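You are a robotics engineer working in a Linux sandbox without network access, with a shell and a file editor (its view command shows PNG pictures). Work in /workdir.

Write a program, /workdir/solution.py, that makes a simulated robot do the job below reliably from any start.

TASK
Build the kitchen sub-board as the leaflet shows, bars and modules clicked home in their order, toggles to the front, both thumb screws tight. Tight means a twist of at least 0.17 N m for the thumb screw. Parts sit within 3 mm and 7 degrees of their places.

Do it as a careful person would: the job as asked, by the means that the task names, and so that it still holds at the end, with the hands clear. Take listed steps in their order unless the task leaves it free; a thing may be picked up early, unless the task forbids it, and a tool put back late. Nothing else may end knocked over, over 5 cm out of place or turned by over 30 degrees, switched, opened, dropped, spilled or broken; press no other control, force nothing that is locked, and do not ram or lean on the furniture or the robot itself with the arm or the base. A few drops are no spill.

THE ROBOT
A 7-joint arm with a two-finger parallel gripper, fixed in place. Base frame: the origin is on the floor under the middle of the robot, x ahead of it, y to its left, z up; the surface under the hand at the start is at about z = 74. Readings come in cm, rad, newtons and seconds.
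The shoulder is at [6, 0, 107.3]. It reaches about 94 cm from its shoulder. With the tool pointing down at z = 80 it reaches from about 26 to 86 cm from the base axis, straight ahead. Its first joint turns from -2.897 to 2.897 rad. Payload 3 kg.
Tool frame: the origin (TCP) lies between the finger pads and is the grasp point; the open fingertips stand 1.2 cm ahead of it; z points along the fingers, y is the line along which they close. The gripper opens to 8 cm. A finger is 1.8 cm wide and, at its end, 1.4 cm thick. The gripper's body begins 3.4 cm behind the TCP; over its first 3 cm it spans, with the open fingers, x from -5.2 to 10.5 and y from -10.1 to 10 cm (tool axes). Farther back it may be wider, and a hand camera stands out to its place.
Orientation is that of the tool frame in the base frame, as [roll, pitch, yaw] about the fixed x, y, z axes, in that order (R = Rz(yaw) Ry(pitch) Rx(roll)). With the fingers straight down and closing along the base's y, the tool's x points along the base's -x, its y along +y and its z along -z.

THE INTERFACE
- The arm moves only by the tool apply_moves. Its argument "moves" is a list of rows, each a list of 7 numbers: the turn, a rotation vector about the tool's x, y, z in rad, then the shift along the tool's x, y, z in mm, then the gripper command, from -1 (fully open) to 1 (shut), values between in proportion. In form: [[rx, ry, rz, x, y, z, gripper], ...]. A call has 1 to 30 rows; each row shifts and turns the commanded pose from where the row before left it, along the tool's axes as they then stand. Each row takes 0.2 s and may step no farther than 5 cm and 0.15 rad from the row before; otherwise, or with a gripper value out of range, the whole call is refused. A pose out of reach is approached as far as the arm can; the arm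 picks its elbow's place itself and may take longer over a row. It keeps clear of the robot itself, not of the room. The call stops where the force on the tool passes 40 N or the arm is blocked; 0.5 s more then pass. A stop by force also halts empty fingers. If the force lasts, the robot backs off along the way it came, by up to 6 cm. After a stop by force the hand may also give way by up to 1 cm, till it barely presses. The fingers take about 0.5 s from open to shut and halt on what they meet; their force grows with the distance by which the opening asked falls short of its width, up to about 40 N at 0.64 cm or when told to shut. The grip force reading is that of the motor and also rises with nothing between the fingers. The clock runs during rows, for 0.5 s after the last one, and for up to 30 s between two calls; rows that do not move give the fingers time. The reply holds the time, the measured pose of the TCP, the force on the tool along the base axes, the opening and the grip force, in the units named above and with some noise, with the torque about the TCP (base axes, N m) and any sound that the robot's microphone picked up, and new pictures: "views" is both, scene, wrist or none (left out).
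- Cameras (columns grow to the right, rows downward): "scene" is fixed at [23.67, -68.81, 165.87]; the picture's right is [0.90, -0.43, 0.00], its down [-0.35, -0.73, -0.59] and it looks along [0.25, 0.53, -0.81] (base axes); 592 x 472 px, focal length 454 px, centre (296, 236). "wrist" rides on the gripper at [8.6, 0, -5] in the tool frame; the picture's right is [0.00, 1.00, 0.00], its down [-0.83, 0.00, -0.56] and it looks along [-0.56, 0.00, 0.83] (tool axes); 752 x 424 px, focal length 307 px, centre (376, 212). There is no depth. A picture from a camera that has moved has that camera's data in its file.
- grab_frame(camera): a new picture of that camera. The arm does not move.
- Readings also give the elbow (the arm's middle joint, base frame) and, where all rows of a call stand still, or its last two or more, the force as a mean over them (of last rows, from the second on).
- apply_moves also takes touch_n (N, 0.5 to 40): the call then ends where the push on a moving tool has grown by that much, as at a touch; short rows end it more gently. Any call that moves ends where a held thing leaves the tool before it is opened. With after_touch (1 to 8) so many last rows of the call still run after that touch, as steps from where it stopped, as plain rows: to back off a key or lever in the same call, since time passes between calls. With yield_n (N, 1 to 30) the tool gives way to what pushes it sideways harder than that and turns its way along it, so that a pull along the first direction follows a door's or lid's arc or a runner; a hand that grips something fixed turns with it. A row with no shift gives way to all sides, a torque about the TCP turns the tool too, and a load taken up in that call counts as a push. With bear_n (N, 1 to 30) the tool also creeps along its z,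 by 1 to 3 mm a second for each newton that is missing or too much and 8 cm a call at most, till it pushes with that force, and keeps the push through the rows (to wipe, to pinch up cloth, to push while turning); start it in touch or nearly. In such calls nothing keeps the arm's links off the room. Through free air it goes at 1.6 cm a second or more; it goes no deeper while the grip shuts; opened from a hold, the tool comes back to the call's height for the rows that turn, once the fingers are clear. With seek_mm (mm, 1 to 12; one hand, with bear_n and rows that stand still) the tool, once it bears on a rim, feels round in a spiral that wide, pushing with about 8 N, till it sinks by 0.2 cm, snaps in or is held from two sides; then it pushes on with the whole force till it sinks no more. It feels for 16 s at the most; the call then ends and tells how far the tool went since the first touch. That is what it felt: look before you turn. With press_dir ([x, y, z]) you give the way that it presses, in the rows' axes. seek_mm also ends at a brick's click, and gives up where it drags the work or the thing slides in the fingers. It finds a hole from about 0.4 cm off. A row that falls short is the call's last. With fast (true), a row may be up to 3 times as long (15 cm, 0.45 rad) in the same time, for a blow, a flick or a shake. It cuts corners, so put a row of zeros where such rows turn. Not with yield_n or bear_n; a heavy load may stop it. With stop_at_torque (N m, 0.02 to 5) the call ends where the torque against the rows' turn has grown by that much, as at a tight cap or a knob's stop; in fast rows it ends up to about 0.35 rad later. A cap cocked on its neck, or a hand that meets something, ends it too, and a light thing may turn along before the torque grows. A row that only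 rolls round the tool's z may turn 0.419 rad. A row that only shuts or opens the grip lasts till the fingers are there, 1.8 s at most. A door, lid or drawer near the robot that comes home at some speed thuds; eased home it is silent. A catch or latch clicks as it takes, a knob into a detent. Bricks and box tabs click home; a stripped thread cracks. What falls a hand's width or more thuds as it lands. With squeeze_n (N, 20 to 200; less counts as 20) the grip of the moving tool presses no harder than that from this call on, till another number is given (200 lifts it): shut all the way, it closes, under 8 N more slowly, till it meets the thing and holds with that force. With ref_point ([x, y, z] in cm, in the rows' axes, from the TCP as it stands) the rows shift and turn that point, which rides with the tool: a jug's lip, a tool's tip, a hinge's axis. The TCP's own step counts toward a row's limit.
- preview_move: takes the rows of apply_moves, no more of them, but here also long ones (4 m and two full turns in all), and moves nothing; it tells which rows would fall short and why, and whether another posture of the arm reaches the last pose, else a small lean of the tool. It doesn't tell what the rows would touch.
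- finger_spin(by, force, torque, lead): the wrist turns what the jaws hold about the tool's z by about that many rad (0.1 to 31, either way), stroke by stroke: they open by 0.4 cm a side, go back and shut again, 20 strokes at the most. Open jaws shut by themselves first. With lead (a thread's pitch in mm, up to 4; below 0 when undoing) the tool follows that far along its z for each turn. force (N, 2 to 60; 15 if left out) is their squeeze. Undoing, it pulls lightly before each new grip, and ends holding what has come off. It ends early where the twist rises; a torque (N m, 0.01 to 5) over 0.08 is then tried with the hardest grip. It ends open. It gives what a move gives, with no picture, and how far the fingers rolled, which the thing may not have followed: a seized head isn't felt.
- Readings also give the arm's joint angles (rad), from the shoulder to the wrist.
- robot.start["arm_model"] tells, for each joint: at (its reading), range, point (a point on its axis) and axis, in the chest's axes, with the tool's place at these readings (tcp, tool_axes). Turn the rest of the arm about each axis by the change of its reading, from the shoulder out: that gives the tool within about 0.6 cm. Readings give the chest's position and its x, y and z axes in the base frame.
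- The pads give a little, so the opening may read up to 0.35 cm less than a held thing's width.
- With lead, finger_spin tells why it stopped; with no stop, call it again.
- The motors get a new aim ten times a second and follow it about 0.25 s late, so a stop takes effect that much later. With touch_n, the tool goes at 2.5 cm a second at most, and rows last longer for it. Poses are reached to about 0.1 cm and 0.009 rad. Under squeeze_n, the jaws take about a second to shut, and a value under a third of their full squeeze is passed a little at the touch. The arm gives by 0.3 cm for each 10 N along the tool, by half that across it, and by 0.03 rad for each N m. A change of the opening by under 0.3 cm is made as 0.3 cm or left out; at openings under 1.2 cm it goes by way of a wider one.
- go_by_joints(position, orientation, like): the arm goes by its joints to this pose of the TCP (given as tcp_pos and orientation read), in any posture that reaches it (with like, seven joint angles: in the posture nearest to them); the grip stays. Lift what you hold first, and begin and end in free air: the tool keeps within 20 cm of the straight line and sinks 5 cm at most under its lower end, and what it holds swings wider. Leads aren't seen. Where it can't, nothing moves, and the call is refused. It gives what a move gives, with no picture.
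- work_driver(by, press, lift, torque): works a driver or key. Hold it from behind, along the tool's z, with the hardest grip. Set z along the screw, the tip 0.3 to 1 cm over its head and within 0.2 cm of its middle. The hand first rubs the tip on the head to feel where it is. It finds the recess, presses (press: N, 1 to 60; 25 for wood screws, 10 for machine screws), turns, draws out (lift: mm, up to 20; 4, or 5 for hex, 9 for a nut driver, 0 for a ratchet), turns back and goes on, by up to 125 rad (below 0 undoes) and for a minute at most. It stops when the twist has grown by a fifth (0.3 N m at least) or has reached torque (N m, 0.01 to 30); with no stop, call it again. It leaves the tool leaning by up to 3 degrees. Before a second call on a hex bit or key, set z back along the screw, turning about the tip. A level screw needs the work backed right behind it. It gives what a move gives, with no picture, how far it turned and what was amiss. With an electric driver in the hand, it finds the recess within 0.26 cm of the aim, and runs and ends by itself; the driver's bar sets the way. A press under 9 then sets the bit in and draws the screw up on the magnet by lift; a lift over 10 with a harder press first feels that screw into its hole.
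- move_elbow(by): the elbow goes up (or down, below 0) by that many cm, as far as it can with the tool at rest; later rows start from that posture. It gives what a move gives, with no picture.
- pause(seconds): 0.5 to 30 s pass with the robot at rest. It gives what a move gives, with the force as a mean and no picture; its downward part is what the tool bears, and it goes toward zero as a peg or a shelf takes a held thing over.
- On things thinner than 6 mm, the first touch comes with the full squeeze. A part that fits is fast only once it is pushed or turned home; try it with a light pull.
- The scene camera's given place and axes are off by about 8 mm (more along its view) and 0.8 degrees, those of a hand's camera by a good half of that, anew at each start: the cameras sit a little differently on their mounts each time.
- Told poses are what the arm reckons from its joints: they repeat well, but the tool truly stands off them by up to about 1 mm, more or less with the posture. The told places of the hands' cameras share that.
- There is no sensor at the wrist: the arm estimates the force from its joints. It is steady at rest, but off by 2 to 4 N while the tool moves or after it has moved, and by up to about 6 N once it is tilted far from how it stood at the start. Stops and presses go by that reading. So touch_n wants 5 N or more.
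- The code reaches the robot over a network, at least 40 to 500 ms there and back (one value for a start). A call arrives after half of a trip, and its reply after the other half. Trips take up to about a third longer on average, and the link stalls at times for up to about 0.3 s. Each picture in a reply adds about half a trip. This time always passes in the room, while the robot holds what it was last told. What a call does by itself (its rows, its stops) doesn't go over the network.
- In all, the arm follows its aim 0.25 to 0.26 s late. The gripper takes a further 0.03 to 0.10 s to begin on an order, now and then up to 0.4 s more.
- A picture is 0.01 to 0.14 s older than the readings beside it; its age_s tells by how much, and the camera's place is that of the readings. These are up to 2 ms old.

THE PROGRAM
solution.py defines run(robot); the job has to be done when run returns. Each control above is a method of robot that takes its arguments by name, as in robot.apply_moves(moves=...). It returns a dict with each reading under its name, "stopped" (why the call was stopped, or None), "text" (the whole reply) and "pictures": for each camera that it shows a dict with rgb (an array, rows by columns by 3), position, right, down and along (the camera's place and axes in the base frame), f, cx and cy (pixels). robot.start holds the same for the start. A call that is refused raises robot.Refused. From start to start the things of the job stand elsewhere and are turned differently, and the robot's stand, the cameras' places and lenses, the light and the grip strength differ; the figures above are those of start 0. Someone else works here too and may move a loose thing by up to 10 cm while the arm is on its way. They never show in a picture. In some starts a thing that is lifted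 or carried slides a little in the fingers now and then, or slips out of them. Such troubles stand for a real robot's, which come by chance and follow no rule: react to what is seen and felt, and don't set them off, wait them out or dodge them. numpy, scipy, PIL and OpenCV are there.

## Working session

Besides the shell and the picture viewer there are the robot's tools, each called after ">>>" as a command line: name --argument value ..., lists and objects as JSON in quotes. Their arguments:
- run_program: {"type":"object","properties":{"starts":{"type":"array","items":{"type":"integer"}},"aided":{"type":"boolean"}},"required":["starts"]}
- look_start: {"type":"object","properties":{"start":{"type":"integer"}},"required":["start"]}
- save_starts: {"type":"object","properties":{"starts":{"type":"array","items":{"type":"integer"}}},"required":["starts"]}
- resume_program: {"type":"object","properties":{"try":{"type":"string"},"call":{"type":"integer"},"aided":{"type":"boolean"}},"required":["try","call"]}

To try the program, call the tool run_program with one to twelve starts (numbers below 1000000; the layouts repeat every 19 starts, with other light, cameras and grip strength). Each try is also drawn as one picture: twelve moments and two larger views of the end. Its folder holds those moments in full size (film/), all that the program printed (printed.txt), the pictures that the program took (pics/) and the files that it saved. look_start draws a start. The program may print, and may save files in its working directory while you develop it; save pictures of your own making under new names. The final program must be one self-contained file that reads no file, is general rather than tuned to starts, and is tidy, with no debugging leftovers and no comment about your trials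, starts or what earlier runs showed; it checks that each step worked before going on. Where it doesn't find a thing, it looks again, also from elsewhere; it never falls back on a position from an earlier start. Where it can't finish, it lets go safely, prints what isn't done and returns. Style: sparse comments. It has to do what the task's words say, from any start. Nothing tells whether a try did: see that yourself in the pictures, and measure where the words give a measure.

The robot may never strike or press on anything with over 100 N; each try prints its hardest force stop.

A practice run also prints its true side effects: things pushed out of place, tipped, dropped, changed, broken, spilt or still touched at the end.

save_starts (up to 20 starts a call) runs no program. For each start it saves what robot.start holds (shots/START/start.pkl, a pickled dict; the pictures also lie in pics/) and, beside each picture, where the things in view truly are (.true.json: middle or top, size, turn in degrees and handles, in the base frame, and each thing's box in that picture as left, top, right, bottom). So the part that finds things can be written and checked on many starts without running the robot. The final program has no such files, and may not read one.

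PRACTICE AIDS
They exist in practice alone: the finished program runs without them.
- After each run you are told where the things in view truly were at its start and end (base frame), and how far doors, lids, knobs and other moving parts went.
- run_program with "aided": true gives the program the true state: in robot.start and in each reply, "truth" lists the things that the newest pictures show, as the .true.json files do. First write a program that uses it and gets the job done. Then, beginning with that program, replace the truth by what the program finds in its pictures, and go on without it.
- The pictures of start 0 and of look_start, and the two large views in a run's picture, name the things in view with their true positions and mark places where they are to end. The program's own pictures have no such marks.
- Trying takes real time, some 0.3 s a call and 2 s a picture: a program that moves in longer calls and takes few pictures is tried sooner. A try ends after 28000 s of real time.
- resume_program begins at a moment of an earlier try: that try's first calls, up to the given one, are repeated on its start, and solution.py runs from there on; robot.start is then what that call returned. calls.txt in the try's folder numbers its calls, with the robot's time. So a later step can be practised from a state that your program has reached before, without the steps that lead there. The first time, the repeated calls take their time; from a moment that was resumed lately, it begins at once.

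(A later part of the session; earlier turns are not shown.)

```bash
cd /workdir/dev; cat d_free.py e_arm.py
```

```text
# ---------------------------------------------------------------- finding what has fallen anyhow

def sphere(count):
    k = np.arange(count) + 0.5
    z = 1 - 2 * k / count
    return np.c_[np.sqrt(1 - z * z) * np.cos(2.39996 * k), np.sqrt(1 - z * z) * np.sin(2.39996 * k), z]


BEARINGS = sphere(80)[:40]
PALE = (WOOD, WHITE, METAL)


def novelty(view, scene):
    """For each pixel: the depth and colour that the known things give it, and of the edges that they do not explain
    the nearest one's distance, its strength and the normal of its plane through the camera."""
    rows, columns = view.clear.shape
    pixels = np.mgrid[:rows:2, :columns:2][::-1].reshape(2, -1).T + 0.5
    depth, colour, owner = (k.reshape(rows // 2, -1).repeat(2, 0).repeat(2, 1) for k in view.cast(scene, pixels))
    depth = ndimage.maximum_filter(np.minimum(depth, 300), 3).astype(np.float32)
    known = view.clear < 1
    for k, (shape, T) in enumerate(scene):
        points = carry(T, shape.edges(carry(inv(T), view.camera[:3, 3]))[0])
        uv = view.project(points)
        u, v = np.round(uv[sample(depth, uv, -1) > np.abs(carry(inv(view.camera), points)[:, 2]) - 0.2]).astype(int).T
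        known[np.clip(v, 0, rows - 1), np.clip(u, 0, columns - 1)] = True
        known |= (owner == k) & (shape is LEAFLET.shape)
    light = cv2.blur(view.image.mean(2), (9, 9)) + 0.1
    slopes = np.array([cv2.Sobel(view.image, -1, *d) for d in ((1, 0), (0, 1))]) / 4.6 / light[..., None]
    slope = np.take_along_axis(slopes, (slopes ** 2).sum(0).argmax(2)[None, ..., None], 3)[..., 0]
    edges = cv2.Canny(*(1000 * slope).astype(np.int16), 35, 55, L2gradient=True) > 0
    edges &= ~ndimage.binary_dilation(known, np.ones((5, 5)))
    distance, (v, u) = ndimage.distance_transform_edt(~edges, return_indices=True)
    gu, gv = slope[:, v, u]
    normal = np.dstack([gu, gv, -(gu * (u - view.centre[0]) + gv * (v - view.centre[1])) / view.f])
    normal /= np.linalg.norm(normal, axis=2, keepdims=True) + 1e-9
    return depth, colour, distance, np.minimum(np.hypot(gu, gv) / 0.1, 1), normal @ view.camera[:3, :3].T


class Volume:
    """The evidence for a shape at the points of a grid. There is a channel for edges along each bearing,
    one for each of the shape's colours and a last one for any of them."""

    def __init__(self, shape, views, scene, point, half):
        self.shape, self.cell = shape, float(np.clip(shape.radius / 16, 0.25, 0.7))
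        self.colours = [c for c in np.unique(shape.colour) if c < OTHER]
        self.margin = int(shape.radius / self.cell) + 2
        self.corner = np.array([point[0] - half, point[1] - half, TABLE])
        size = (int(2 * half / self.cell),) * 2 + (int(13 / self.cell),)
        points = (self.corner + self.cell * np.indices(size).reshape(3, -1).T).astype(np.float32)
        seen, shares = np.zeros(len(points), np.float32), np.zeros((len(self.colours), len(points)), np.float32)
        strengths, normals = [], []
        for view in views:
            depth, colour, distance, strength, normal = novelty(view, scene)
            uv, ahead = view.project(points), carry(inv(view.camera), points)[:, 2]
            ids = np.flatnonzero((sample(view.clear, uv) > 0.99) & (ahead > 4) & (sample(depth, uv) > ahead - 0.2))
            u, v = np.round(uv[ids]).astype(int).T
            seen[ids] += 1
            for share, c in zip(shares, self.colours):
                share[ids] += (view.odds[c] * ((c in PALE) | ~ndimage.binary_dilation(colour == c, iterations=2)))[v, u]
            strengths.append(np.zeros(len(points), np.float16)), normals.append(np.zeros((len(points), 3), np.float16))
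            strengths[-1][ids] = strength[v, u] * (distance[v, u] < 0.5 + 0.55 * self.cell * view.f / ahead[ids])
            normals[-1][ids] = normal[v, u]
        seen = np.maximum(seen, 3)
        ids = np.flatnonzero((np.array(strengths) > 0).sum(0) > 1)
        edges = sum(s[ids] * np.exp(-(BEARINGS @ n[ids].T / 0.25) ** 2) for s, n in zip(strengths, normals))
        channels = np.zeros((len(BEARINGS) + len(shares) + 1, len(points)), np.uint8)
        channels[:len(BEARINGS), ids] = 255 * np.clip((edges - 1) / (0.7 * seen[ids] - 1), 0, 1)
        channels[len(BEARINGS):-1] = 255 * np.minimum(shares / seen / 0.7, 1)
        channels[-1] = 255 * np.minimum(shares.sum(0) / seen, 1) ** 3
        channels = channels.reshape((-1,) + size)
        self.places = self.likely_places(channels)
        slack = 3 if shape.radius < 2.5 else 4
        channels[:-1] = ndimage.maximum_filter(channels[:-1], (1, slack, slack, slack))
        self.channels = np.pad(channels, [(0, 0)] + [(self.margin, self.margin)] * 3)

    def likely_places(self, channels):
        """The grid points around which there is most to explain."""
        clues = [channels[:len(BEARINGS)].max(0)]
        clues += [channels[len(BEARINGS) + k] for k, c in enumerate(self.colours) if c not in PALE]
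        mass = 0
        for clue in clues:
            blurred = ndimage.gaussian_filter((clue[::2, ::2, ::2] / 255) ** 2, 0.28 * self.shape.radius / self.cell, mode='constant')
            mass = mass + blurred / (blurred.max() + 1e-9)
        mass = mass ** 1.3 / (ndimage.maximum_filter(mass, self.margin) + 1e-9)
        return 2 * np.array(np.unravel_index(np.argsort(-mass, axis=None)[:6000], mass.shape)).T

    def probes(self, up):
        """Points of the shape that show from above when that side is up: on edges, with directions, then in colours."""
        shape, pick = self.shape, np.random.default_rng(0)
        sides = np.array([(0.5, 0, 0.87), (-0.5, 0, 0.87), (0, 0.5, 0.87), (0, -0.5, 0.87)]) @ upright(up)
        points, along = shape.edges(shape.middle + 99 * up)
        shows = sum(shape.cast(eye, points - eye)[0] > 0.999 for eye in shape.middle + 60 * sides)
        edges = np.resize(pick.permutation(np.flatnonzero(shows >= min(2, shows.max()))), 44)
        inner = pick.uniform(shape.low, shape.high, (1500, 3))
        eye = shape.middle + 99 * up
        depth, colour = shape.cast(eye, inner - eye)
        spots, channels = [points[edges]], []
        for k, c in enumerate(self.colours):
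            if c not in PALE and (colour == c).sum() > 5:
                ids = np.resize(np.flatnonzero(colour == c), 6)
                spots.append(eye + depth[ids, None] * (inner[ids] - eye)), channels.extend([len(BEARINGS) + k] * 6)
        spots.append(np.resize(inner[shape.colour_at(inner) >= 0], (28 - len(channels), 3)))
        return np.vstack(spots) - shape.middle, along[edges], channels + [len(self.channels) - 1] * (28 - len(channels))

    def guesses(self, kind, count):
        shape, strides = self.shape, np.array(self.channels.strides)
        step = float(np.clip(1.25 / shape.radius, 0.1, 0.35))
        ups = np.vstack([sphere(int(4 * np.pi / step ** 2)), np.eye(3), -np.eye(3)])
        values, found = self.channels.ravel(), []
        for up in ups[ups[:, 2] > {COVER: 0.8, BLOCK: 0.99}.get(kind, -2)]:
            points, along, channels = self.probes(up)
            places = self.places[self.places[:, 2] * self.cell > (shape.middle @ up - shape.lowest(pose(R=upright(up)))) - 0.6]
            index = (places + self.margin) @ strides[1:]
            for turn in np.arange(0, 2 * np.pi, step) if len(places) else ():
                R = rot(Z * turn) @ upright(up)
                offsets = np.round(points @ R.T / self.cell).astype(int) @ strides[1:]
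                offsets += strides[0] * np.r_[np.abs(along @ R.T @ BEARINGS.T).argmax(1), channels]
                some = np.argsort(values[offsets[::4, None] + index].sum(0, np.uint16), kind='stable')[-300:]
                scores = values[offsets[:, None] + index[some]].mean(0)
                middle = self.corner + self.cell * places[some[scores.argmax()]]
                found.append((scores.max(), pose(middle - R @ shape.middle, R)))
        chosen = []
        for score, T in sorted(found, key=lambda f: -f[0])[:1500]:
            if len(chosen) < count and not any(near(kind, T, other, 0.25 * shape.radius, 1.6 * step) for other in chosen):
                chosen.append(T)
        return chosen


def near(kind, T, other, distance, angle):
    return (np.linalg.norm(carry(T - other, kind.shape.middle)) < distance
            and min(angle_between(T @ S, other) for S in kind.same) < angle)


def search_anyhow(kind, views, others, point, half=20, starts=()):
    """The best pose for a thing that may lie on or lean against others, with its merit."""
    def fit(T):
        merit, T = appraise(kind, T, views, others, FREE)
        return merit * (sunk(kind.shape, T, others) < 0.1), T

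    guesses = Volume(kind.shape, views, others, point, half).guesses(kind, 40)
    fits = sorted(map(fit, guesses + list(starts)), key=lambda f: -f[0])
    for _, T in fits[:3]:
        middle = carry(T, kind.shape.middle)
        fits += [fit(T)] + [fit(shifted(T, axis * by)) for axis in T[:3, :3].T for by in (-0.7, 0.7)]
        fits += [fit(turned(T, axis * np.pi, middle)) for axis in T[:3, :3].T]
    fits.sort(key=lambda f: -f[0])
    note('anyhow', kind.name, np.array([f[0] for f in fits[:1] + [f for f in fits if not near(kind, f[1], fits[0][1], 0.3, 0.15)][:3]]), [k for k, T in enumerate(guesses) if near(kind, T, fits[0][1], 1.2, 0.4)])  # dev
    return max(fits, key=lambda f: f[0] * (1.2 if any(near(kind, f[1], T, 0.4, 0.2) for T in starts) else 1), default=(0.0, None))


def sunk(shape, T, others):
    """The share of a shape that would be inside the table or other things."""
    points = np.random.default_rng(0).uniform(shape.low, shape.high, (600, 3))
    points = carry(T, points[shape.colour_at(points) >= 0])
    inside = points[:, 2] < TABLE - 0.15
    for other, S in others:
        if np.linalg.norm(carry(S, other.middle) - points[0]) < other.radius + 2 * shape.radius:
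            inside |= other.colour_at(carry(inv(S), points)) > WOOD
    return inside.mean()


# ---------------------------------------------------------------- room for the hand

class Blocks:
    """Oriented boxes, each with the thing it belongs to."""

    def __init__(self, bodies, owners=None):
        parts = [(carry(T, (s.lo + s.hi)[:s.solids] / 2), np.tile(T[:3, :3], (s.solids, 1, 1)),
                  (s.hi - s.lo)[:s.solids] / 2) for s, T in bodies]
        self.centre, self.axes, self.half = (np.concatenate(k) for k in zip(*parts))
        self.owners = [o for (s, _), o in zip(bodies, owners or bodies) for _ in range(s.solids)]

    def placed(self, poses):
        poses = np.asarray(poses).reshape(-1, 4, 4)
        axes = poses[:, None, :3, :3] @ self.axes
        centre = self.centre @ poses[:, :3, :3].transpose(0, 2, 1) + poses[:, None, :3, 3]
        return centre, axes, (np.abs(axes) @ self.half[..., None])[..., 0]

    def heights(self, poses):
        centre, _, extent = self.placed(poses)
        return (centre - extent)[..., 2] - TABLE

    def gaps(self, poses, other, horizon=2.0):
        """For each pose of these boxes, the gap to each of the other boxes (at most `horizon`)."""
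        centre, axes, extent = self.placed(poses)
        other_extent = other.placed(np.eye(4))[2][0]
        out = np.full((len(centre), len(other.centre)), horizon)
        near = np.flatnonzero(((other.centre + other_extent > (centre - extent).min((0, 1)) - horizon)
                               & (other.centre - other_extent < (centre + extent).max((0, 1)) + horizon)).all(1))
        close = np.ones(centre.shape[:2] + near.shape, bool)
        for a in range(3):
            close &= (np.abs(centre[..., a, None] - other.centre[near, a])
                      < extent[..., a, None] + other_extent[near, a] + horizon)
        k, i, j = np.nonzero(close)
        j = near[j]
        R = axes[k, i].transpose(0, 2, 1) @ other.axes[j]
        t = np.einsum('nab,na->nb', axes[k, i], other.centre[j] - centre[k, i])
        a, b, spread = self.half[i], other.half[j], np.abs(R)
        gap = np.maximum((np.abs(t) - a - np.einsum('nab,nb->na', spread, b)).max(1, initial=-99),
                         (np.abs(np.einsum('nab,na->nb', R, t)) - b - np.einsum('nab,na->nb', spread, a)).max(1, initial=-99))
        for m, n in itertools.product(range(3), repeat=2):
            m1, m2, n1, n2 = (m + 1) % 3, (m + 2) % 3, (n + 1) % 3, (n + 2) % 3
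            length = np.hypot(R[:, m1, n], R[:, m2, n])
            apart = (np.abs(t[:, m2] * R[:, m1, n] - t[:, m1] * R[:, m2, n]) - a[:, m1] * spread[:, m2, n]
                     - a[:, m2] * spread[:, m1, n] - b[:, n1] * spread[:, m, n2] - b[:, n2] * spread[:, m, n1])
            gap = np.maximum(gap, np.where(length > 0.05, apart / np.maximum(length, 0.05), -99))
        np.minimum.at(out, (k, j), gap)
        return out

    def distances(self, points):
        local = np.einsum('jab,nja->njb', self.axes, points[:, None] - self.centre)
        return np.linalg.norm(np.maximum(np.abs(local) - self.half, 0), axis=2)


def finger_shape(opening, closed=None):
    """The fingers at that opening, or all the room they sweep as they shut to `closed`."""
    outer, inner = opening / 2, (opening if closed is None else closed) / 2
    return Shape(both(lambda s: [(-0.9, 0.9, inner * s, (outer + 1.42) * s, -0.75, 1.2, OTHER),
                                 (-1.0, 1.0, inner * s, (outer + 2.0) * s, -1.8, -0.75, OTHER),
                                 (-1.05, 1.05, inner * s, (outer + 2.65) * s, -3.5, -1.8, OTHER)]))


CAMERA = squared(pose((8.6, 0, -5), np.array([[0, -0.8272, -0.5619], [1, 0, 0], [0, -0.5619, 0.8272]])))
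PALM = [(Shape([(-2.3, 2.3, -10.2, 10.1, -5.2, -3.4, OTHER), (-3.2, 3.2, -10.4, 10.2, -13, -5.2, OTHER),
                (-5.2, 0, -1.7, 1.7, -8.3, -4.3, OTHER), (2.5, 8, -0.7, 0.7, -10.2, -6.3, OTHER),
                (-4.6, 4.6, -9, 9, -16, -11, OTHER), (-5.2, 5.2, -5.2, 5.2, -28, -16, OTHER)]), np.eye(4)),
        (Shape([(-1.6, 1.6, -1.4, 1.4, -1.4, 1.4, OTHER)]), pose((8.75, 0, -6.3), CAMERA[:3, :3]))]


def hand_blocks(opening, closed=None):
    return Blocks([(finger_shape(opening, closed), np.eye(4))] + PALM)


# ---------------------------------------------------------------- the arm

class Kinematics:
    def __init__(self, start):
        model = start['arm_model']
        chest = pose(start['chest position'], np.array(start['chest axes'], float).T)
        self.zero, self.limits = np.array(model['at']), np.array(model['range'])
        self.points = carry(chest, model['point'])
        self.axes = np.array([unit(chest[:3, :3] @ axis) for axis in model['axis']])
        self.tool = squared(chest @ pose(model['tcp'], np.array(model['tool_axes']).T))
        self.shoulder = self.points[0]

    def forward(self, q):
        """Tool poses, and a point and the axis of each joint, for rows of joint angles."""
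        R, p = np.tile(np.eye(3), (len(q), 1, 1)), np.zeros((len(q), 3))
        points, axes = [], []
        for angle, point, axis in zip((q - self.zero).T, self.points, self.axes):
            points.append(R @ point + p), axes.append(R @ axis)
            R = R @ rot(angle[:, None] * axis)
            p = points[-1] - R @ point
        T = np.tile(np.eye(4), (len(q), 1, 1))
        T[:, :3, :3], T[:, :3, 3] = R, p
        return T @ self.tool, np.stack(points, 1), np.stack(axes, 1)

    def solve(self, goals, seeds, rounds=40):
        """Joint angles for the goals, and how easily each is reached (below 0: not at all)."""
        goals, q = np.asarray(goals), np.array(seeds, float)
        freedom = np.array([1, 1, 0.3, 1, 1, 1, 1])
        for k in range(rounds + 1):
            T, points, axes = self.forward(q)
            error = np.c_[(goals - T)[:, :3, 3] / 40, rotvec(goals[:, :3, :3] @ T[:, :3, :3].transpose(0, 2, 1))]
            size = np.linalg.norm(error, axis=1)
            if k == rounds or size.max() < 2e-4:
                break
            J = np.concatenate([np.cross(axes, T[:, None, :3, 3] - points) / 40, axes], 2) * freedom[:, None]
            square = J.transpose(0, 2, 1) @ J + (2e-4 + 0.05 * size ** 2)[:, None, None] * np.eye(6)
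            step = freedom * (J @ np.linalg.solve(square, error[..., None]))[..., 0]
            q += step / np.maximum(1, np.abs(step).max(1) / 0.4)[:, None]
            q = np.clip(q, self.limits[:, 0], self.limits[:, 1])
            q[:, 3] = np.maximum(q[:, 3], 0.5)
        ease = np.minimum(q - self.limits[:, 0], self.limits[:, 1] - q)
        ease[:, 3] = np.minimum(ease[:, 3], q[:, 3] - 0.5)
        return q, np.where(size < 2e-3, ease.min(1), -1.0)

    def postures(self, goals):
        """The same, from the arm's usual elbow-up posture."""
        goals = np.asarray(goals).reshape(-1, 4, 4)
        wrist = goals[:, :3, 3] - 21 * goals[:, :3, 2] - self.shoulder
        azimuth = np.arctan2(wrist[:, 1], wrist[:, 0])
        axis = np.cross(goals[:, :3, 2], -Z)
        lean = np.arccos(np.clip(-goals[:, 2, 2], -1, 1))
        level = rot(axis / (np.linalg.norm(axis, axis=1)[:, None] + 1e-9) * lean[:, None]) @ goals[:, :3, :3]
        seeds = np.tile([0, 0.3, 0, 1.9, 0, 0.95, 0], (len(goals), 1))
        centre = self.limits[6].mean()
        seeds[:, 0] = azimuth
        seeds[:, 6] = centre + wrap(azimuth - np.arctan2(-level[:, 1, 0], -level[:, 0, 0]) - centre)
        return self.solve(goals, seeds)

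    def limbs(self, q):
        """Centres of balls of about 7 cm radius along the forearm."""
        points = self.forward(q)[1]
        return np.stack([points[:, 3] + (points[:, 4] - points[:, 3]) * k for k in (0, 0.4, 0.7, 1)], 1)


def between(A, B, share):
    return pose(A[:3, 3] + share * (B - A)[:3, 3], A[:3, :3] @ rot(share * rotvec(A[:3, :3].T @ B[:3, :3])))


def line(A, B, step=4.5, turn=0.14):
    n = max(1, int(np.ceil(max(np.linalg.norm((B - A)[:3, 3]) / step, angle_between(A, B) / turn))))
    return [between(A, B, (k + 1) / n) for k in range(n)]


GIVE = 0.02


class Arm:
    """The robot's controls in terms of poses. `aim` is the commanded pose, `T` the measured one.
    While it holds something, the opening stays over `least`."""

    def __init__(self, robot):
        self.robot = robot
        self.model = Kinematics(robot.start)
        self.mount = np.eye(4)
        self.asked, self.least, self.clicks = 8.0, 0.0, 0
        self.read(robot.start)
        self.aim = self.T

    def read(self, reply):
        self.reply = reply
        self.T = pose(reply['tcp_pos'], Rotation.from_euler('xyz', reply['orientation']).as_matrix())
        self.q, self.force = np.array(reply['joint angles']), np.array(reply['wrist_force'])
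        self.width, self.stopped = reply['grip_width'], reply['stopped'] or ''
        self.clicks += any(sound in str(reply.get('heard')) for sound in ('snap', 'click'))
        if reply.get('heard'): note('heard', reply['heard'])  # dev

    def send(self, poses, **options):
        rows, last = [], self.aim
        for T in poses:
            step = inv(last) @ T
            rows.append([float(v) for v in (*rotvec(step[:3, :3]), *(10 * step[:3, 3]), 1 - self.asked / 4)])
            last = T
        first = self.aim
        self.read(self.robot.apply_moves(moves=rows, **options))
        text = self.reply['text']
        if "on the row's line" in text:
            self.aim = min((between(a, b, share) for a, b in zip([first] + poses, poses) for share in np.linspace(0, 1, 9)),
                           key=lambda T: np.linalg.norm((T - self.T)[:3, 3]) + 5 * angle_between(T, self.T))
        elif self.stopped or 'out of reach' in text:
            self.aim = self.T
        elif 'bear_n' in options:
            self.aim = shifted(last, Z * ((self.T - last)[2, 3] - GIVE * options['bear_n']))
        else:
            self.aim = last
        if self.least and (self.width < self.least or 'left the tool' in text):
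            self.least = 0.0
            raise Trouble('it slipped out of the fingers')
        return not self.stopped and 'out of reach' not in text

    def follow(self, poses, step=4.5, turn=0.14, **options):
        """Moves through the poses; False if something stopped it."""
        rows = []
        for T in poses:
            rows += line(rows[-1] if rows else self.aim, T, step, turn)
        return all(self.send(rows[k:k + 30], **options) for k in range(0, len(rows), 30))

    def error(self, T):
        """Shift and turn from the measured pose to `T`."""
        return (T - self.T)[:3, 3], rotvec(T[:3, :3] @ self.T[:3, :3].T)

    def nudge(self, by, **options):
        return self.follow([shifted(self.aim, by)], **options)

    def settle(self, T, within=0.035):
        """Corrects the aim until the measured pose is `T`."""
        for _ in range(5):
            shift, turn = self.error(T)
            if max(np.linalg.norm(shift[:2]), abs(shift[2]) / 3, 5 * np.linalg.norm(turn)) < within:
                break
            gain = 0.6 if np.linalg.norm(shift) < 0.15 else 0.9 if np.linalg.norm(shift) < 0.6 else 1
            aim = pose(self.aim[:3, 3] + gain * shift, rot(gain * turn) @ self.aim[:3, :3])
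            if not self.follow([aim, aim], step=0.3, turn=0.03, touch_n=15):
                break

    def bear(self, force, rows=8, by=(0, 0, 0), **options):
        """Pushes straight down, while it shifts `by` that much."""
        poses = [shifted(self.aim, np.multiply(by, (k + 1) / rows)) for k in range(rows)]
        self.send(poses, bear_n=force, press_dir=[float(v) for v in -self.aim[2, :3]], **options)

    def jaws(self, opening, **options):
        self.asked = float(np.clip(opening, 0, 8))
        self.send([self.aim] * 2, **options)

    def lift_elbow(self, slack):
        """Brings the elbow back up if it has sunk by more than `slack` from its usual place."""
        usual = self.model.forward(self.model.postures(self.T)[0])[1][0, 3, 2]
        if self.reply['elbow'][2] > usual - slack:
            return
        before = self.q.copy(), self.reply['elbow'], self.reply['time_s']  # dev
        self.read(self.robot.move_elbow(by=15))
        note('  elbow', before[0], self.q, before[1], self.reply['elbow'], usual)  # dev

    def spin(self, **options):
        self.least = 0.0
        self.read(self.robot.finger_spin(**options))
        self.aim, self.asked = self.T, self.width
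        return self.reply.get('fingers rolled', 0.0)

    def look(self):
        self.send([self.aim] * 2, views='wrist')
        view = View(self.reply['pictures']['wrist'], self.mount, self.T)
        view.opening = self.width
        view.hide_fingers(0.15 if self.mount[:3, 3].any() else 0.7)
        return view


def aim_camera(target, distance, azimuth, elevation, raised=0.12):
    """The tool pose whose camera looks at the target, which then shows a little above the picture's middle."""
    along = np.array([np.cos(azimuth) * np.cos(elevation), np.sin(azimuth) * np.cos(elevation), -np.sin(elevation)])
    right = np.array([-np.sin(azimuth), np.cos(azimuth), 0])
    axes = np.array([right, np.cross(along, right), along]).T
    return pose(target + distance * (raised * axes[:, 1] - along), axes) @ inv(CAMERA)
```

```bash
cd /workdir/dev; cat f_plan.py
```

```text
# ---------------------------------------------------------------- choosing grips

CRUISE, RELEASE, SKIM = 10.8, 0.5, 0.12
LIFT = pose(Z) - np.eye(4)
DOWN = rot(X * np.pi)
Grips = collections.namedtuple('Grips', 'poses costs width')


def clear_grips(shape, poses, costs, width):
    """Of these tool poses in a shape's frame, those at which only the pads will touch it."""
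    free = hand_blocks(width + 1.2, width + 0.4).gaps(poses, Blocks([(shape, np.eye(4))]), 0.3).min(1) > 0.15
    return Grips(np.array(poses)[free], np.array(costs)[free], width)


def pinch_grips(shape, pinch):
    """The tool poses that lay both pads flat on a pinch."""
    lo, hi = np.sort(np.reshape(pinch[:6], (3, 2)), axis=1).T
    across, small = np.eye(3)[pinch[6]], shape.radius < 2.5
    width = float((hi - lo) @ across)
    face = np.prod(hi - lo) / width
    spots = np.array(list(itertools.product(*[
        [(a + b) / 2] if k else np.linspace(a - 0.9, b + 0.9, 21 if small or b - a < 1.5 else 15)
        for a, b, k in zip(lo, hi, across)])))
    pad = np.array(list(itertools.product(np.linspace(-0.84, 0.84, 17), [0], np.linspace(-0.68, 1.13, 17))))
    poses, costs = [], []
    for quarter, turn, side in itertools.product(range(4), (0, 15, 30, 35, 45, 55, 60, 75), (-1, 1)):
        ahead = rot(across * np.radians(90 * quarter + turn)) @ np.roll(across, 1)
        R = np.c_[np.cross(side * across, ahead), side * across, ahead]
        points = spots[:, None] + pad @ R.T
        touching = ((points > lo) & (points < hi)).all(2)
        area = 3.5 * touching.mean(1)
        centre = touching @ pad / np.maximum(touching.sum(1), 1)[:, None]
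        lever = np.linalg.norm(np.cross(spots + centre @ R.T - shape.middle, across), axis=1)
        cost = 2.5 * np.exp(-area / min(1, face / 2)) + 0.1 * lever + 0.1 * (turn % 15 > 0)
        cost += 0.4 * np.abs(centre[:, 0]) + 0.1 * np.abs(centre[:, 2] - 0.2)
        for k in np.flatnonzero(area > min(0.25 if small else 0.6, 0.35 * face)):
            poses.append(pose(spots[k], R)), costs.append(cost[k])
    return clear_grips(shape, poses, costs, width)


@functools.lru_cache(None)
def grips_of(kind):
    return [pinch_grips(kind.shape, pinch) for pinch in kind.pinches]


def rough_grips(thing):
    """Holds with level jaws across any part of a thing that does not taper; it may turn as they shut."""
    shape, n, cell = thing.shape, int(thing.shape.radius / 0.37) + 5, 0.37
    points = np.mgrid[tuple(slice(a + 0.02, b, 0.17) for a, b in zip(shape.low, shape.high))].reshape(3, -1).T
    points = points[shape.colour_at(points) >= 0] - shape.middle
    found = collections.defaultdict(list)
    for turn, lean in itertools.product(np.arange(24) * np.pi / 12, (-0.6, -0.3, 0, 0.3, 0.6)):
        R = thing.T[:3, :3].T @ rot(Z * turn) @ rot(Y * lean) @ DOWN
        x, y, z = (points @ R).T
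        sides = np.full((2, 2 * n + 1, 2 * n + 1), -99.0)
        for side, sign in zip(sides, (1, -1)):
            np.maximum.at(side, tuple(np.round(np.array([x, z - 0.25]) / cell).astype(int) + n), sign * y)
        cover = ndimage.uniform_filter((sides[0] > -99) * 1.0, 5)
        sides = ndimage.maximum_filter(sides, (1, 5, 5))
        width = sides.sum(0) + 0.1
        taper = width - ndimage.minimum_filter(width, 3)
        for i, j in np.argwhere((cover > 0.3) & (width > 0.7) & (width < 6.5) & (taper < 0.35)):
            spot = np.array([(i - n) * cell, (sides[0, i, j] - sides[1, i, j]) / 2, (j - n) * cell])
            cost = 2 * (1 - cover[i, j]) + 3 * taper[i, j] + 0.2 * abs(spot[0]) + 2 * (1 - np.abs(R[:, 1]).max())
            found[np.ceil(width[i, j] / 0.3) * 0.3].append((pose(shape.middle + R @ spot, R), cost))
    return [clear_grips(shape, *zip(*options), width) for width, options in found.items()]


def tilts(poses):
    return np.arccos(np.clip(-poses[:, 2, 2], -1, 1))


def table_room(poses, width):
    heights = hand_blocks(width + 1.2).heights(poses)
    return np.minimum(heights[:, :6].min(1, initial=9), heights[:, 6:].min(1, initial=9) - 0.3)


def table_cost(poses, width, least=SKIM):
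    """The cost of these tool poses over a bare table."""
    cost = np.full(len(poses), np.inf)
    fair = np.flatnonzero((tilts(poses) < 1.1) & (np.abs(poses[:, 2, 1]) < 0.72))
    room = table_room(poses[fair], width)
    lean = 0.5 * tilts(poses[fair]) ** 2 + 2 * np.abs(poses[fair, 2, 1])
    cost[fair] = np.where(room > least, lean + 2 * np.maximum(0.35 - room, 0) + 8 * np.maximum(SKIM - room, 0), np.inf)
    return cost


def landing_cost(poses, width):
    """The same for setting down, where a thing may be let go a hair above the table."""
    return table_cost(poses, width, -0.2)


class Rest:
    """A way to rest on the table: how often a thing must then be set down anew until it stands upright,
    and a few grips (tool poses and widths) that lead on."""

    def __init__(self, T):
        self.T, self.steps, self.onward = shifted(T, Z * TABLE), 0 if T[2, 2] > 0.99 else 9, []


@functools.lru_cache(None)
def rests_of(kind):
    rests = [Rest(T) for T in kind.rests()]
    landings = {rest: [landing_cost(rest.T @ g.poses, g.width) for g in grips_of(kind)] for rest in rests}
    if kind is SCREW:
        for rest in (rest for rest in rests if rest.steps == 0):
            landings[rest] = [np.where((tilts(g.poses) < FITS[kind].lean) & (g.width > 1), 3 * tilts(g.poses), np.inf)
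                              for g in grips_of(kind)]
    for steps in range(3):
        goals = [rest for rest in rests if rest.steps == steps]
        for rest in (rest for rest in rests if goals and rest.steps == 9):
            options = {}
            for S, (k, g) in itertools.product(kind.same, enumerate(grips_of(kind))):
                cost = g.costs + table_cost(rest.T @ S @ g.poses, g.width) + np.min([landings[goal][k] for goal in goals], 0)
                for j in np.argsort(-cost)[np.isinf(cost).sum():]:
                    T = rest.T @ S @ g.poses[j]
                    key = tuple(np.round(T[:3, :3].ravel(), 1))
                    if cost[j] < options.get(key, (np.inf,))[0]:
                        options[key] = cost[j], shifted(T, -Z * TABLE), g.width
            rest.onward = [option[1:] for option in sorted(options.values(), key=lambda o: o[0])[:4]]
            rest.steps = steps + 1 if options else 9
    # A screw stands only in a hole.
    return [rest for rest in rests if rest.steps < 9 and not (kind is SCREW and rest.steps == 0)]


class Move:
    """Take the thing, which lies at `source`, by the tool pose `grip` in its frame."""

    def __init__(self, thing, source, grip, width, opening):
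        self.thing, self.source, self.grip, self.width, self.opening = thing, source, grip, width, opening
        self.final, self.rough, self.blockers, self.shun = False, False, [], None


class Planner:
    def __init__(self, model, things):
        self.model, self.things = model, things
        self.spots, self.failed = np.zeros((0, 3)), []

    def obstacles(self, *apart):
        rest = [thing for thing in self.things if thing not in apart]
        return Blocks([thing.body for thing in rest], rest)

    def gaps(self, poses, opening, width, blocks):
        """The gaps to all blocks while the hand comes straight down to each pose and shuts."""
        hand, gaps = hand_blocks(opening, width), np.inf
        for height in (0, 1.5, 4, 8):
            gaps = np.minimum(gaps, hand.gaps(poses + height * LIFT, blocks, 0.8))
        return gaps

    def passes(self, poses, opening, body):
        """Whether the open hand can go straight up from each pose without brushing what it held."""
        hand, own = hand_blocks(opening), Blocks([body])
        return np.all([hand.gaps(poses + height * LIFT, own, 0.3).min(1) > 0.12 for height in (0.8, 2, 4)], 0)

    def reach_cost(self, poses):
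        q, ease = self.model.postures(poses)
        leaflet = Blocks([thing.body for thing in self.things if thing.kind is LEAFLET])
        room = leaflet.distances(self.model.limbs(q).reshape(-1, 3)).reshape(len(q), -1).min(1)
        cost = np.where((ease > 0.08) & (room > 8), 2 * np.maximum(0.35 - ease, 0), np.inf)
        fair = np.flatnonzero(np.isfinite(cost))
        if len(fair):
            cost[fair[self.model.solve(poses[fair] + CRUISE * LIFT, q[fair], 20)[1] < 0.04]] = np.inf
        return cost

    def repeat_cost(self, poses):
        """Tool poses like those that have failed cost more, and are barred after the second time."""
        count = sum((np.linalg.norm((poses - T)[:, :3, 3], axis=1) < 0.8) & (np.abs(poses[:, :3, 1] @ T[:3, 1]) > 0.9)
                    for T in self.failed)
        return np.where(count > 1, np.inf, count)

    def ranked(self, thing, price, rough):
        """Batches of the ways to take a thing, cheapest first; `price` adds what the grips cost later on."""
        batches = []
        ways = ([np.eye(4)], rough_grips(thing)) if rough else (thing.kind.same, grips_of(thing.kind))
        for S, grips in itertools.product(*ways):
            source = thing.T @ S
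            poses = source @ grips.poses
            cost = grips.costs + table_cost(poses, grips.width) + self.repeat_cost(poses)
            ids = np.flatnonzero(np.isfinite(cost))
            if len(ids):
                cost = cost[ids] + price(grips.poses[ids], grips.width)
                order = np.argsort(cost)[:np.isfinite(cost).sum()]
                batches += [(cost[k], source, grips.poses[ids[k]], grips.width)
                            for k in np.array_split(order, len(order) // 150 + 1) if len(k)]
        return sorted(batches, key=lambda batch: batch[0][0])

    def best(self, thing, price, fits=None, blocked=False, rough=False):
        """The cheapest way to take a thing. With `blocked`, loose things may be in the way at a cost."""
        blocks, least, best = self.obstacles(thing), np.inf, None
        loose = np.array([blocked and not o.fitted and o.kind in LOOSE[:-1] for o in blocks.owners])
        for cost, source, grips, width in self.ranked(thing, price, rough):
            if cost[0] >= least:
                break
            if fits:
                cost = cost + fits(grips, width)
            for margin, extra in ((1.2, 0.0), (0.7, 0.6)):
                ids = np.flatnonzero(cost + extra < least)
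                if not len(ids):
                    continue
                poses = source @ grips[ids]
                gaps = self.gaps(poses, width + margin, width, blocks)
                room = gaps[:, ~loose].min(1) * self.passes(poses, width + margin, thing.body)
                hits = [{blocks.owners[j] for j in np.flatnonzero(loose & (row < 0.3))} for row in gaps]
                total = np.where(room > 0.15, cost[ids] + extra + np.maximum(0.7 - room, 0) * 1.5, np.inf)
                total += [sum(2 + o.shape.radius / 4 for o in hit) for hit in hits]
                fair = np.flatnonzero(total < least)
                if len(fair):
                    total = total[fair] + self.reach_cost(poses[fair])
                    if total.min() < least:
                        least, k = total.min(), fair[total.argmin()]
                        best = Move(thing, source, grips[ids[k]], width, width + margin)
                        best.blockers, best.rough = sorted(hits[k], key=self.things.index), rough
        return best

    def fit_cost(self, thing, poses, width):
        """The cost of these tool poses for letting go of a thing at its place."""
        room = self.gaps(poses, width + RELEASE, width, self.obstacles(thing)).min(1)
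        cost = np.where(room > 0, 3 * np.maximum(0.3 - room, 0), np.inf)
        if np.isfinite(cost).any():
            cost[room > 0] += self.reach_cost(poses[room > 0])
        return cost

    def direct(self, thing, goal):
        """A move that brings a thing to its place in one go, with the camera over the free end of the rail."""
        def price(grips, _):
            poses = goal @ grips
            side = 0.2 * (1 - poses[:, :3, 0] @ goal[:3, 0]) * (thing.shape.high[1] > 2)
            return np.where(tilts(poses) < FITS[thing.kind].lean, tilts(poses) + side, np.inf)

        move = self.best(thing, price, lambda grips, width: self.fit_cost(thing, goal @ grips, width))
        if move:
            move.final = True
        return move

    def rest_costs(self, kind, grips, width):
        return np.array([landing_cost(rest.T @ grips, width) + 4 * rest.steps for rest in rests_of(kind)])

    def free_spots(self, thing, shun):
        blocks = self.obstacles(thing)
        tops = blocks.centre[:, 2] + blocks.placed(np.eye(4))[2][0, :, 2] - TABLE
        spots, edge = self.spots[:, :2], self.spots[:, 2]
        points = np.c_[spots, np.full(len(spots), TABLE)]
        apart = np.minimum(blocks.distances(points + Z), blocks.distances(points + 3 * Z)) - thing.shape.radius
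        crowd = (np.maximum(np.clip(2.5 * tops, 5, 13) - apart, 0)).max(1)
        radius = np.linalg.norm(spots - self.model.shoulder[:2], axis=1)
        cost = 0.4 * crowd + 0.1 * np.maximum(np.abs(radius - 56) - 10, 0) + 0.1 * np.maximum(14 - edge, 0)
        cost += 0.03 * np.linalg.norm(points - thing.middle, axis=1)
        if shun is not None:
            cost += 0.3 * np.maximum(22 - np.linalg.norm(points - shun, axis=1), 0)
        cost[(apart.min(1) < 1) | (edge < thing.shape.radius + 3)] = np.inf
        best = np.argsort(cost)[:min(40, np.isfinite(cost).sum())]
        return points[best], cost[best]

    def resting_place(self, move, hold):
        """Where to set a thing down, as nearly upright as the hold allows and handy for the next grip."""
        thing, grip = move.thing, inv(hold)
        points, spot_costs = self.free_spots(thing, move.shun)
        if not len(points):
            return None
        frames = np.array([flat(*point, turn) for point in points for turn in np.arange(16) * np.pi / 8])
        blocks, costs = self.obstacles(thing), self.rest_costs(thing.kind, grip[None], move.width)[:, 0]
        rests = [] if move.rough else [rests_of(thing.kind)[k] for k in np.argsort(costs)[:np.isfinite(costs).sum()]]

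        def hand_cost(poses, width):
            room = self.gaps(poses, width + 1.2, width, blocks).min(1)
            return np.where(room > 0.2, 3 * (0.8 - room) + self.reach_cost(poses), np.inf)

        for rest in rests + [Rest(thing.kind.resting(move.source[2, :3]))]:
            goals = frames @ shifted(rest.T, Z * (max(0, SKIM - table_room(rest.T @ grip, move.width)[0]) - TABLE))
            poses = goals @ grip
            outward = poses[:, :2, 3] - self.model.shoulder[:2]
            outward /= np.linalg.norm(outward, axis=1)[:, None]
            cost = np.repeat(spot_costs, 16) + hand_cost(poses, move.width)
            cost += ((0.3 * poses[:, :2, 0] - 0.5 * poses[:, :2, 2]) * outward).sum(1)
            fair = np.argsort(cost)[:min(200, np.isfinite(cost).sum())]
            if len(fair):
                onward = np.min([hand_cost(frames[fair] @ T, w) for T, w in rest.onward] + [np.full(len(fair), 6)], 0)
                return goals[fair[(cost[fair] + onward).argmin()]]
        return None

    def any_grip(self, thing, blocked=False, rough=False):
        def price(grips, width):
            return 0 if rough else np.minimum(self.rest_costs(thing.kind, grips, width).min(0), 30)

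        return None if rough and thing.kind is COVER else self.best(thing, price, blocked=blocked, rough=rough)

    def aside(self, thing):
        """A move that takes a thing to set it down elsewhere, or first whatever is in the way of that."""
        shun = None
        for _ in range(4):
            move = self.any_grip(thing) or self.any_grip(thing, True) or self.any_grip(thing, True, True)
            if not move:
                break
            if not move.blockers:
                move.shun = shun
                return move if self.resting_place(move, inv(move.grip)) is not None else None
            shun, thing = thing.middle, move.blockers[0]
        return None

    def touches(self, thing):
        """Tool poses that set the shut fingertips on top of a thing, and their costs."""
        cell = max(0.3, thing.shape.radius / 14)
        steps = np.arange(-thing.shape.radius - 1, thing.shape.radius + 1, cell)
        spots = np.stack(np.meshgrid(steps, steps), 2)
        eye = thing.middle + 3000 * Z
        rays = np.c_[spots.reshape(-1, 2) / 3000, -np.ones(len(steps) ** 2)]
        top = eye[2] - thing.shape.cast(carry(inv(thing.T), eye), rays @ thing.T[:3, :3])[0].reshape(len(steps), -1)
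        highest = ndimage.maximum_filter(top, 2 * int(1.2 / cell) + 1)
        level = ndimage.maximum_filter(top, 3) > highest - 0.25
        outward = unit((thing.middle - self.model.shoulder) * (1, 1, 0))
        poses, costs = [], []
        for (i, j), turn, lean in itertools.product(np.argwhere(level), np.arange(12) * np.pi / 6, (0, 0.3)):
            R = rot(np.cross(outward, Z) * lean) @ rot(Z * turn) @ DOWN
            poses.append(pose(np.r_[thing.middle[:2] + spots[i, j], highest[i, j] + 0.8 * lean] - 1.2 * R[:, 2], R))
            costs.append(np.linalg.norm(spots[i, j]) / thing.shape.radius + lean + (top[i, j] < highest[i, j] - 0.25))
        poses = np.array(poses)
        costs = costs + self.repeat_cost(poses)
        costs[hand_blocks(0).gaps(poses - 0.2 * LIFT, self.obstacles(thing), 0.2).min(1) < 0.1] = np.inf
        return poses[np.isfinite(costs)], costs[np.isfinite(costs)]

    def drag(self, thing):
        """A tool pose on a thing that cannot be gripped, and the shift that slides it to a better place."""
        blocks, own, start, middle = self.obstacles(thing), Blocks([thing.body]), thing.T, thing.middle
        poses, costs = self.touches(thing)
        costs = costs + self.reach_cost(poses) if len(poses) else costs
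        tight, least, best = min(own.gaps(pose(0.25 * Z), blocks, 0.1).min(), 0), np.inf, None
        for length, turn in itertools.product((1.5, 3, 5) if len(poses) else (), np.arange(12) * np.pi / 6):
            by = rot(Z * turn) @ X * length
            room = own.gaps([pose(by * k + 0.25 * Z) for k in np.linspace(0.2, 1, 5)], blocks, 3).min(1)
            edge = self.spots[np.linalg.norm(self.spots[:, :2] - (middle + by)[:2], axis=1).argmin(), 2]
            cost = costs + 0.3 * length + max(0, 6 - edge) + 0.5 * np.abs(np.cross(poses[:, :3, 3] - middle, unit(by))[:, 2])
            ids = np.argsort(cost)[:200]
            if room.min() < tight - 0.05 or cost[ids[0]] > least:
                continue
            for k in (0.5, 1):
                cost[ids] += 99 * (hand_blocks(0).gaps(pose(by * k) @ poses[ids], blocks, 0.2).min(1) < 0.1)
            k = ids[cost[ids].argmin()]
            if cost[k] < min(least, 99):
                thing.T = shifted(start, by)
                cost = cost[k] + (0 if self.any_grip(thing) else 12 - own.gaps(pose(by), blocks, 3).mean())
                thing.T = start
                if cost < least:
                    least, best = cost, (poses[k], by)
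        return best
```

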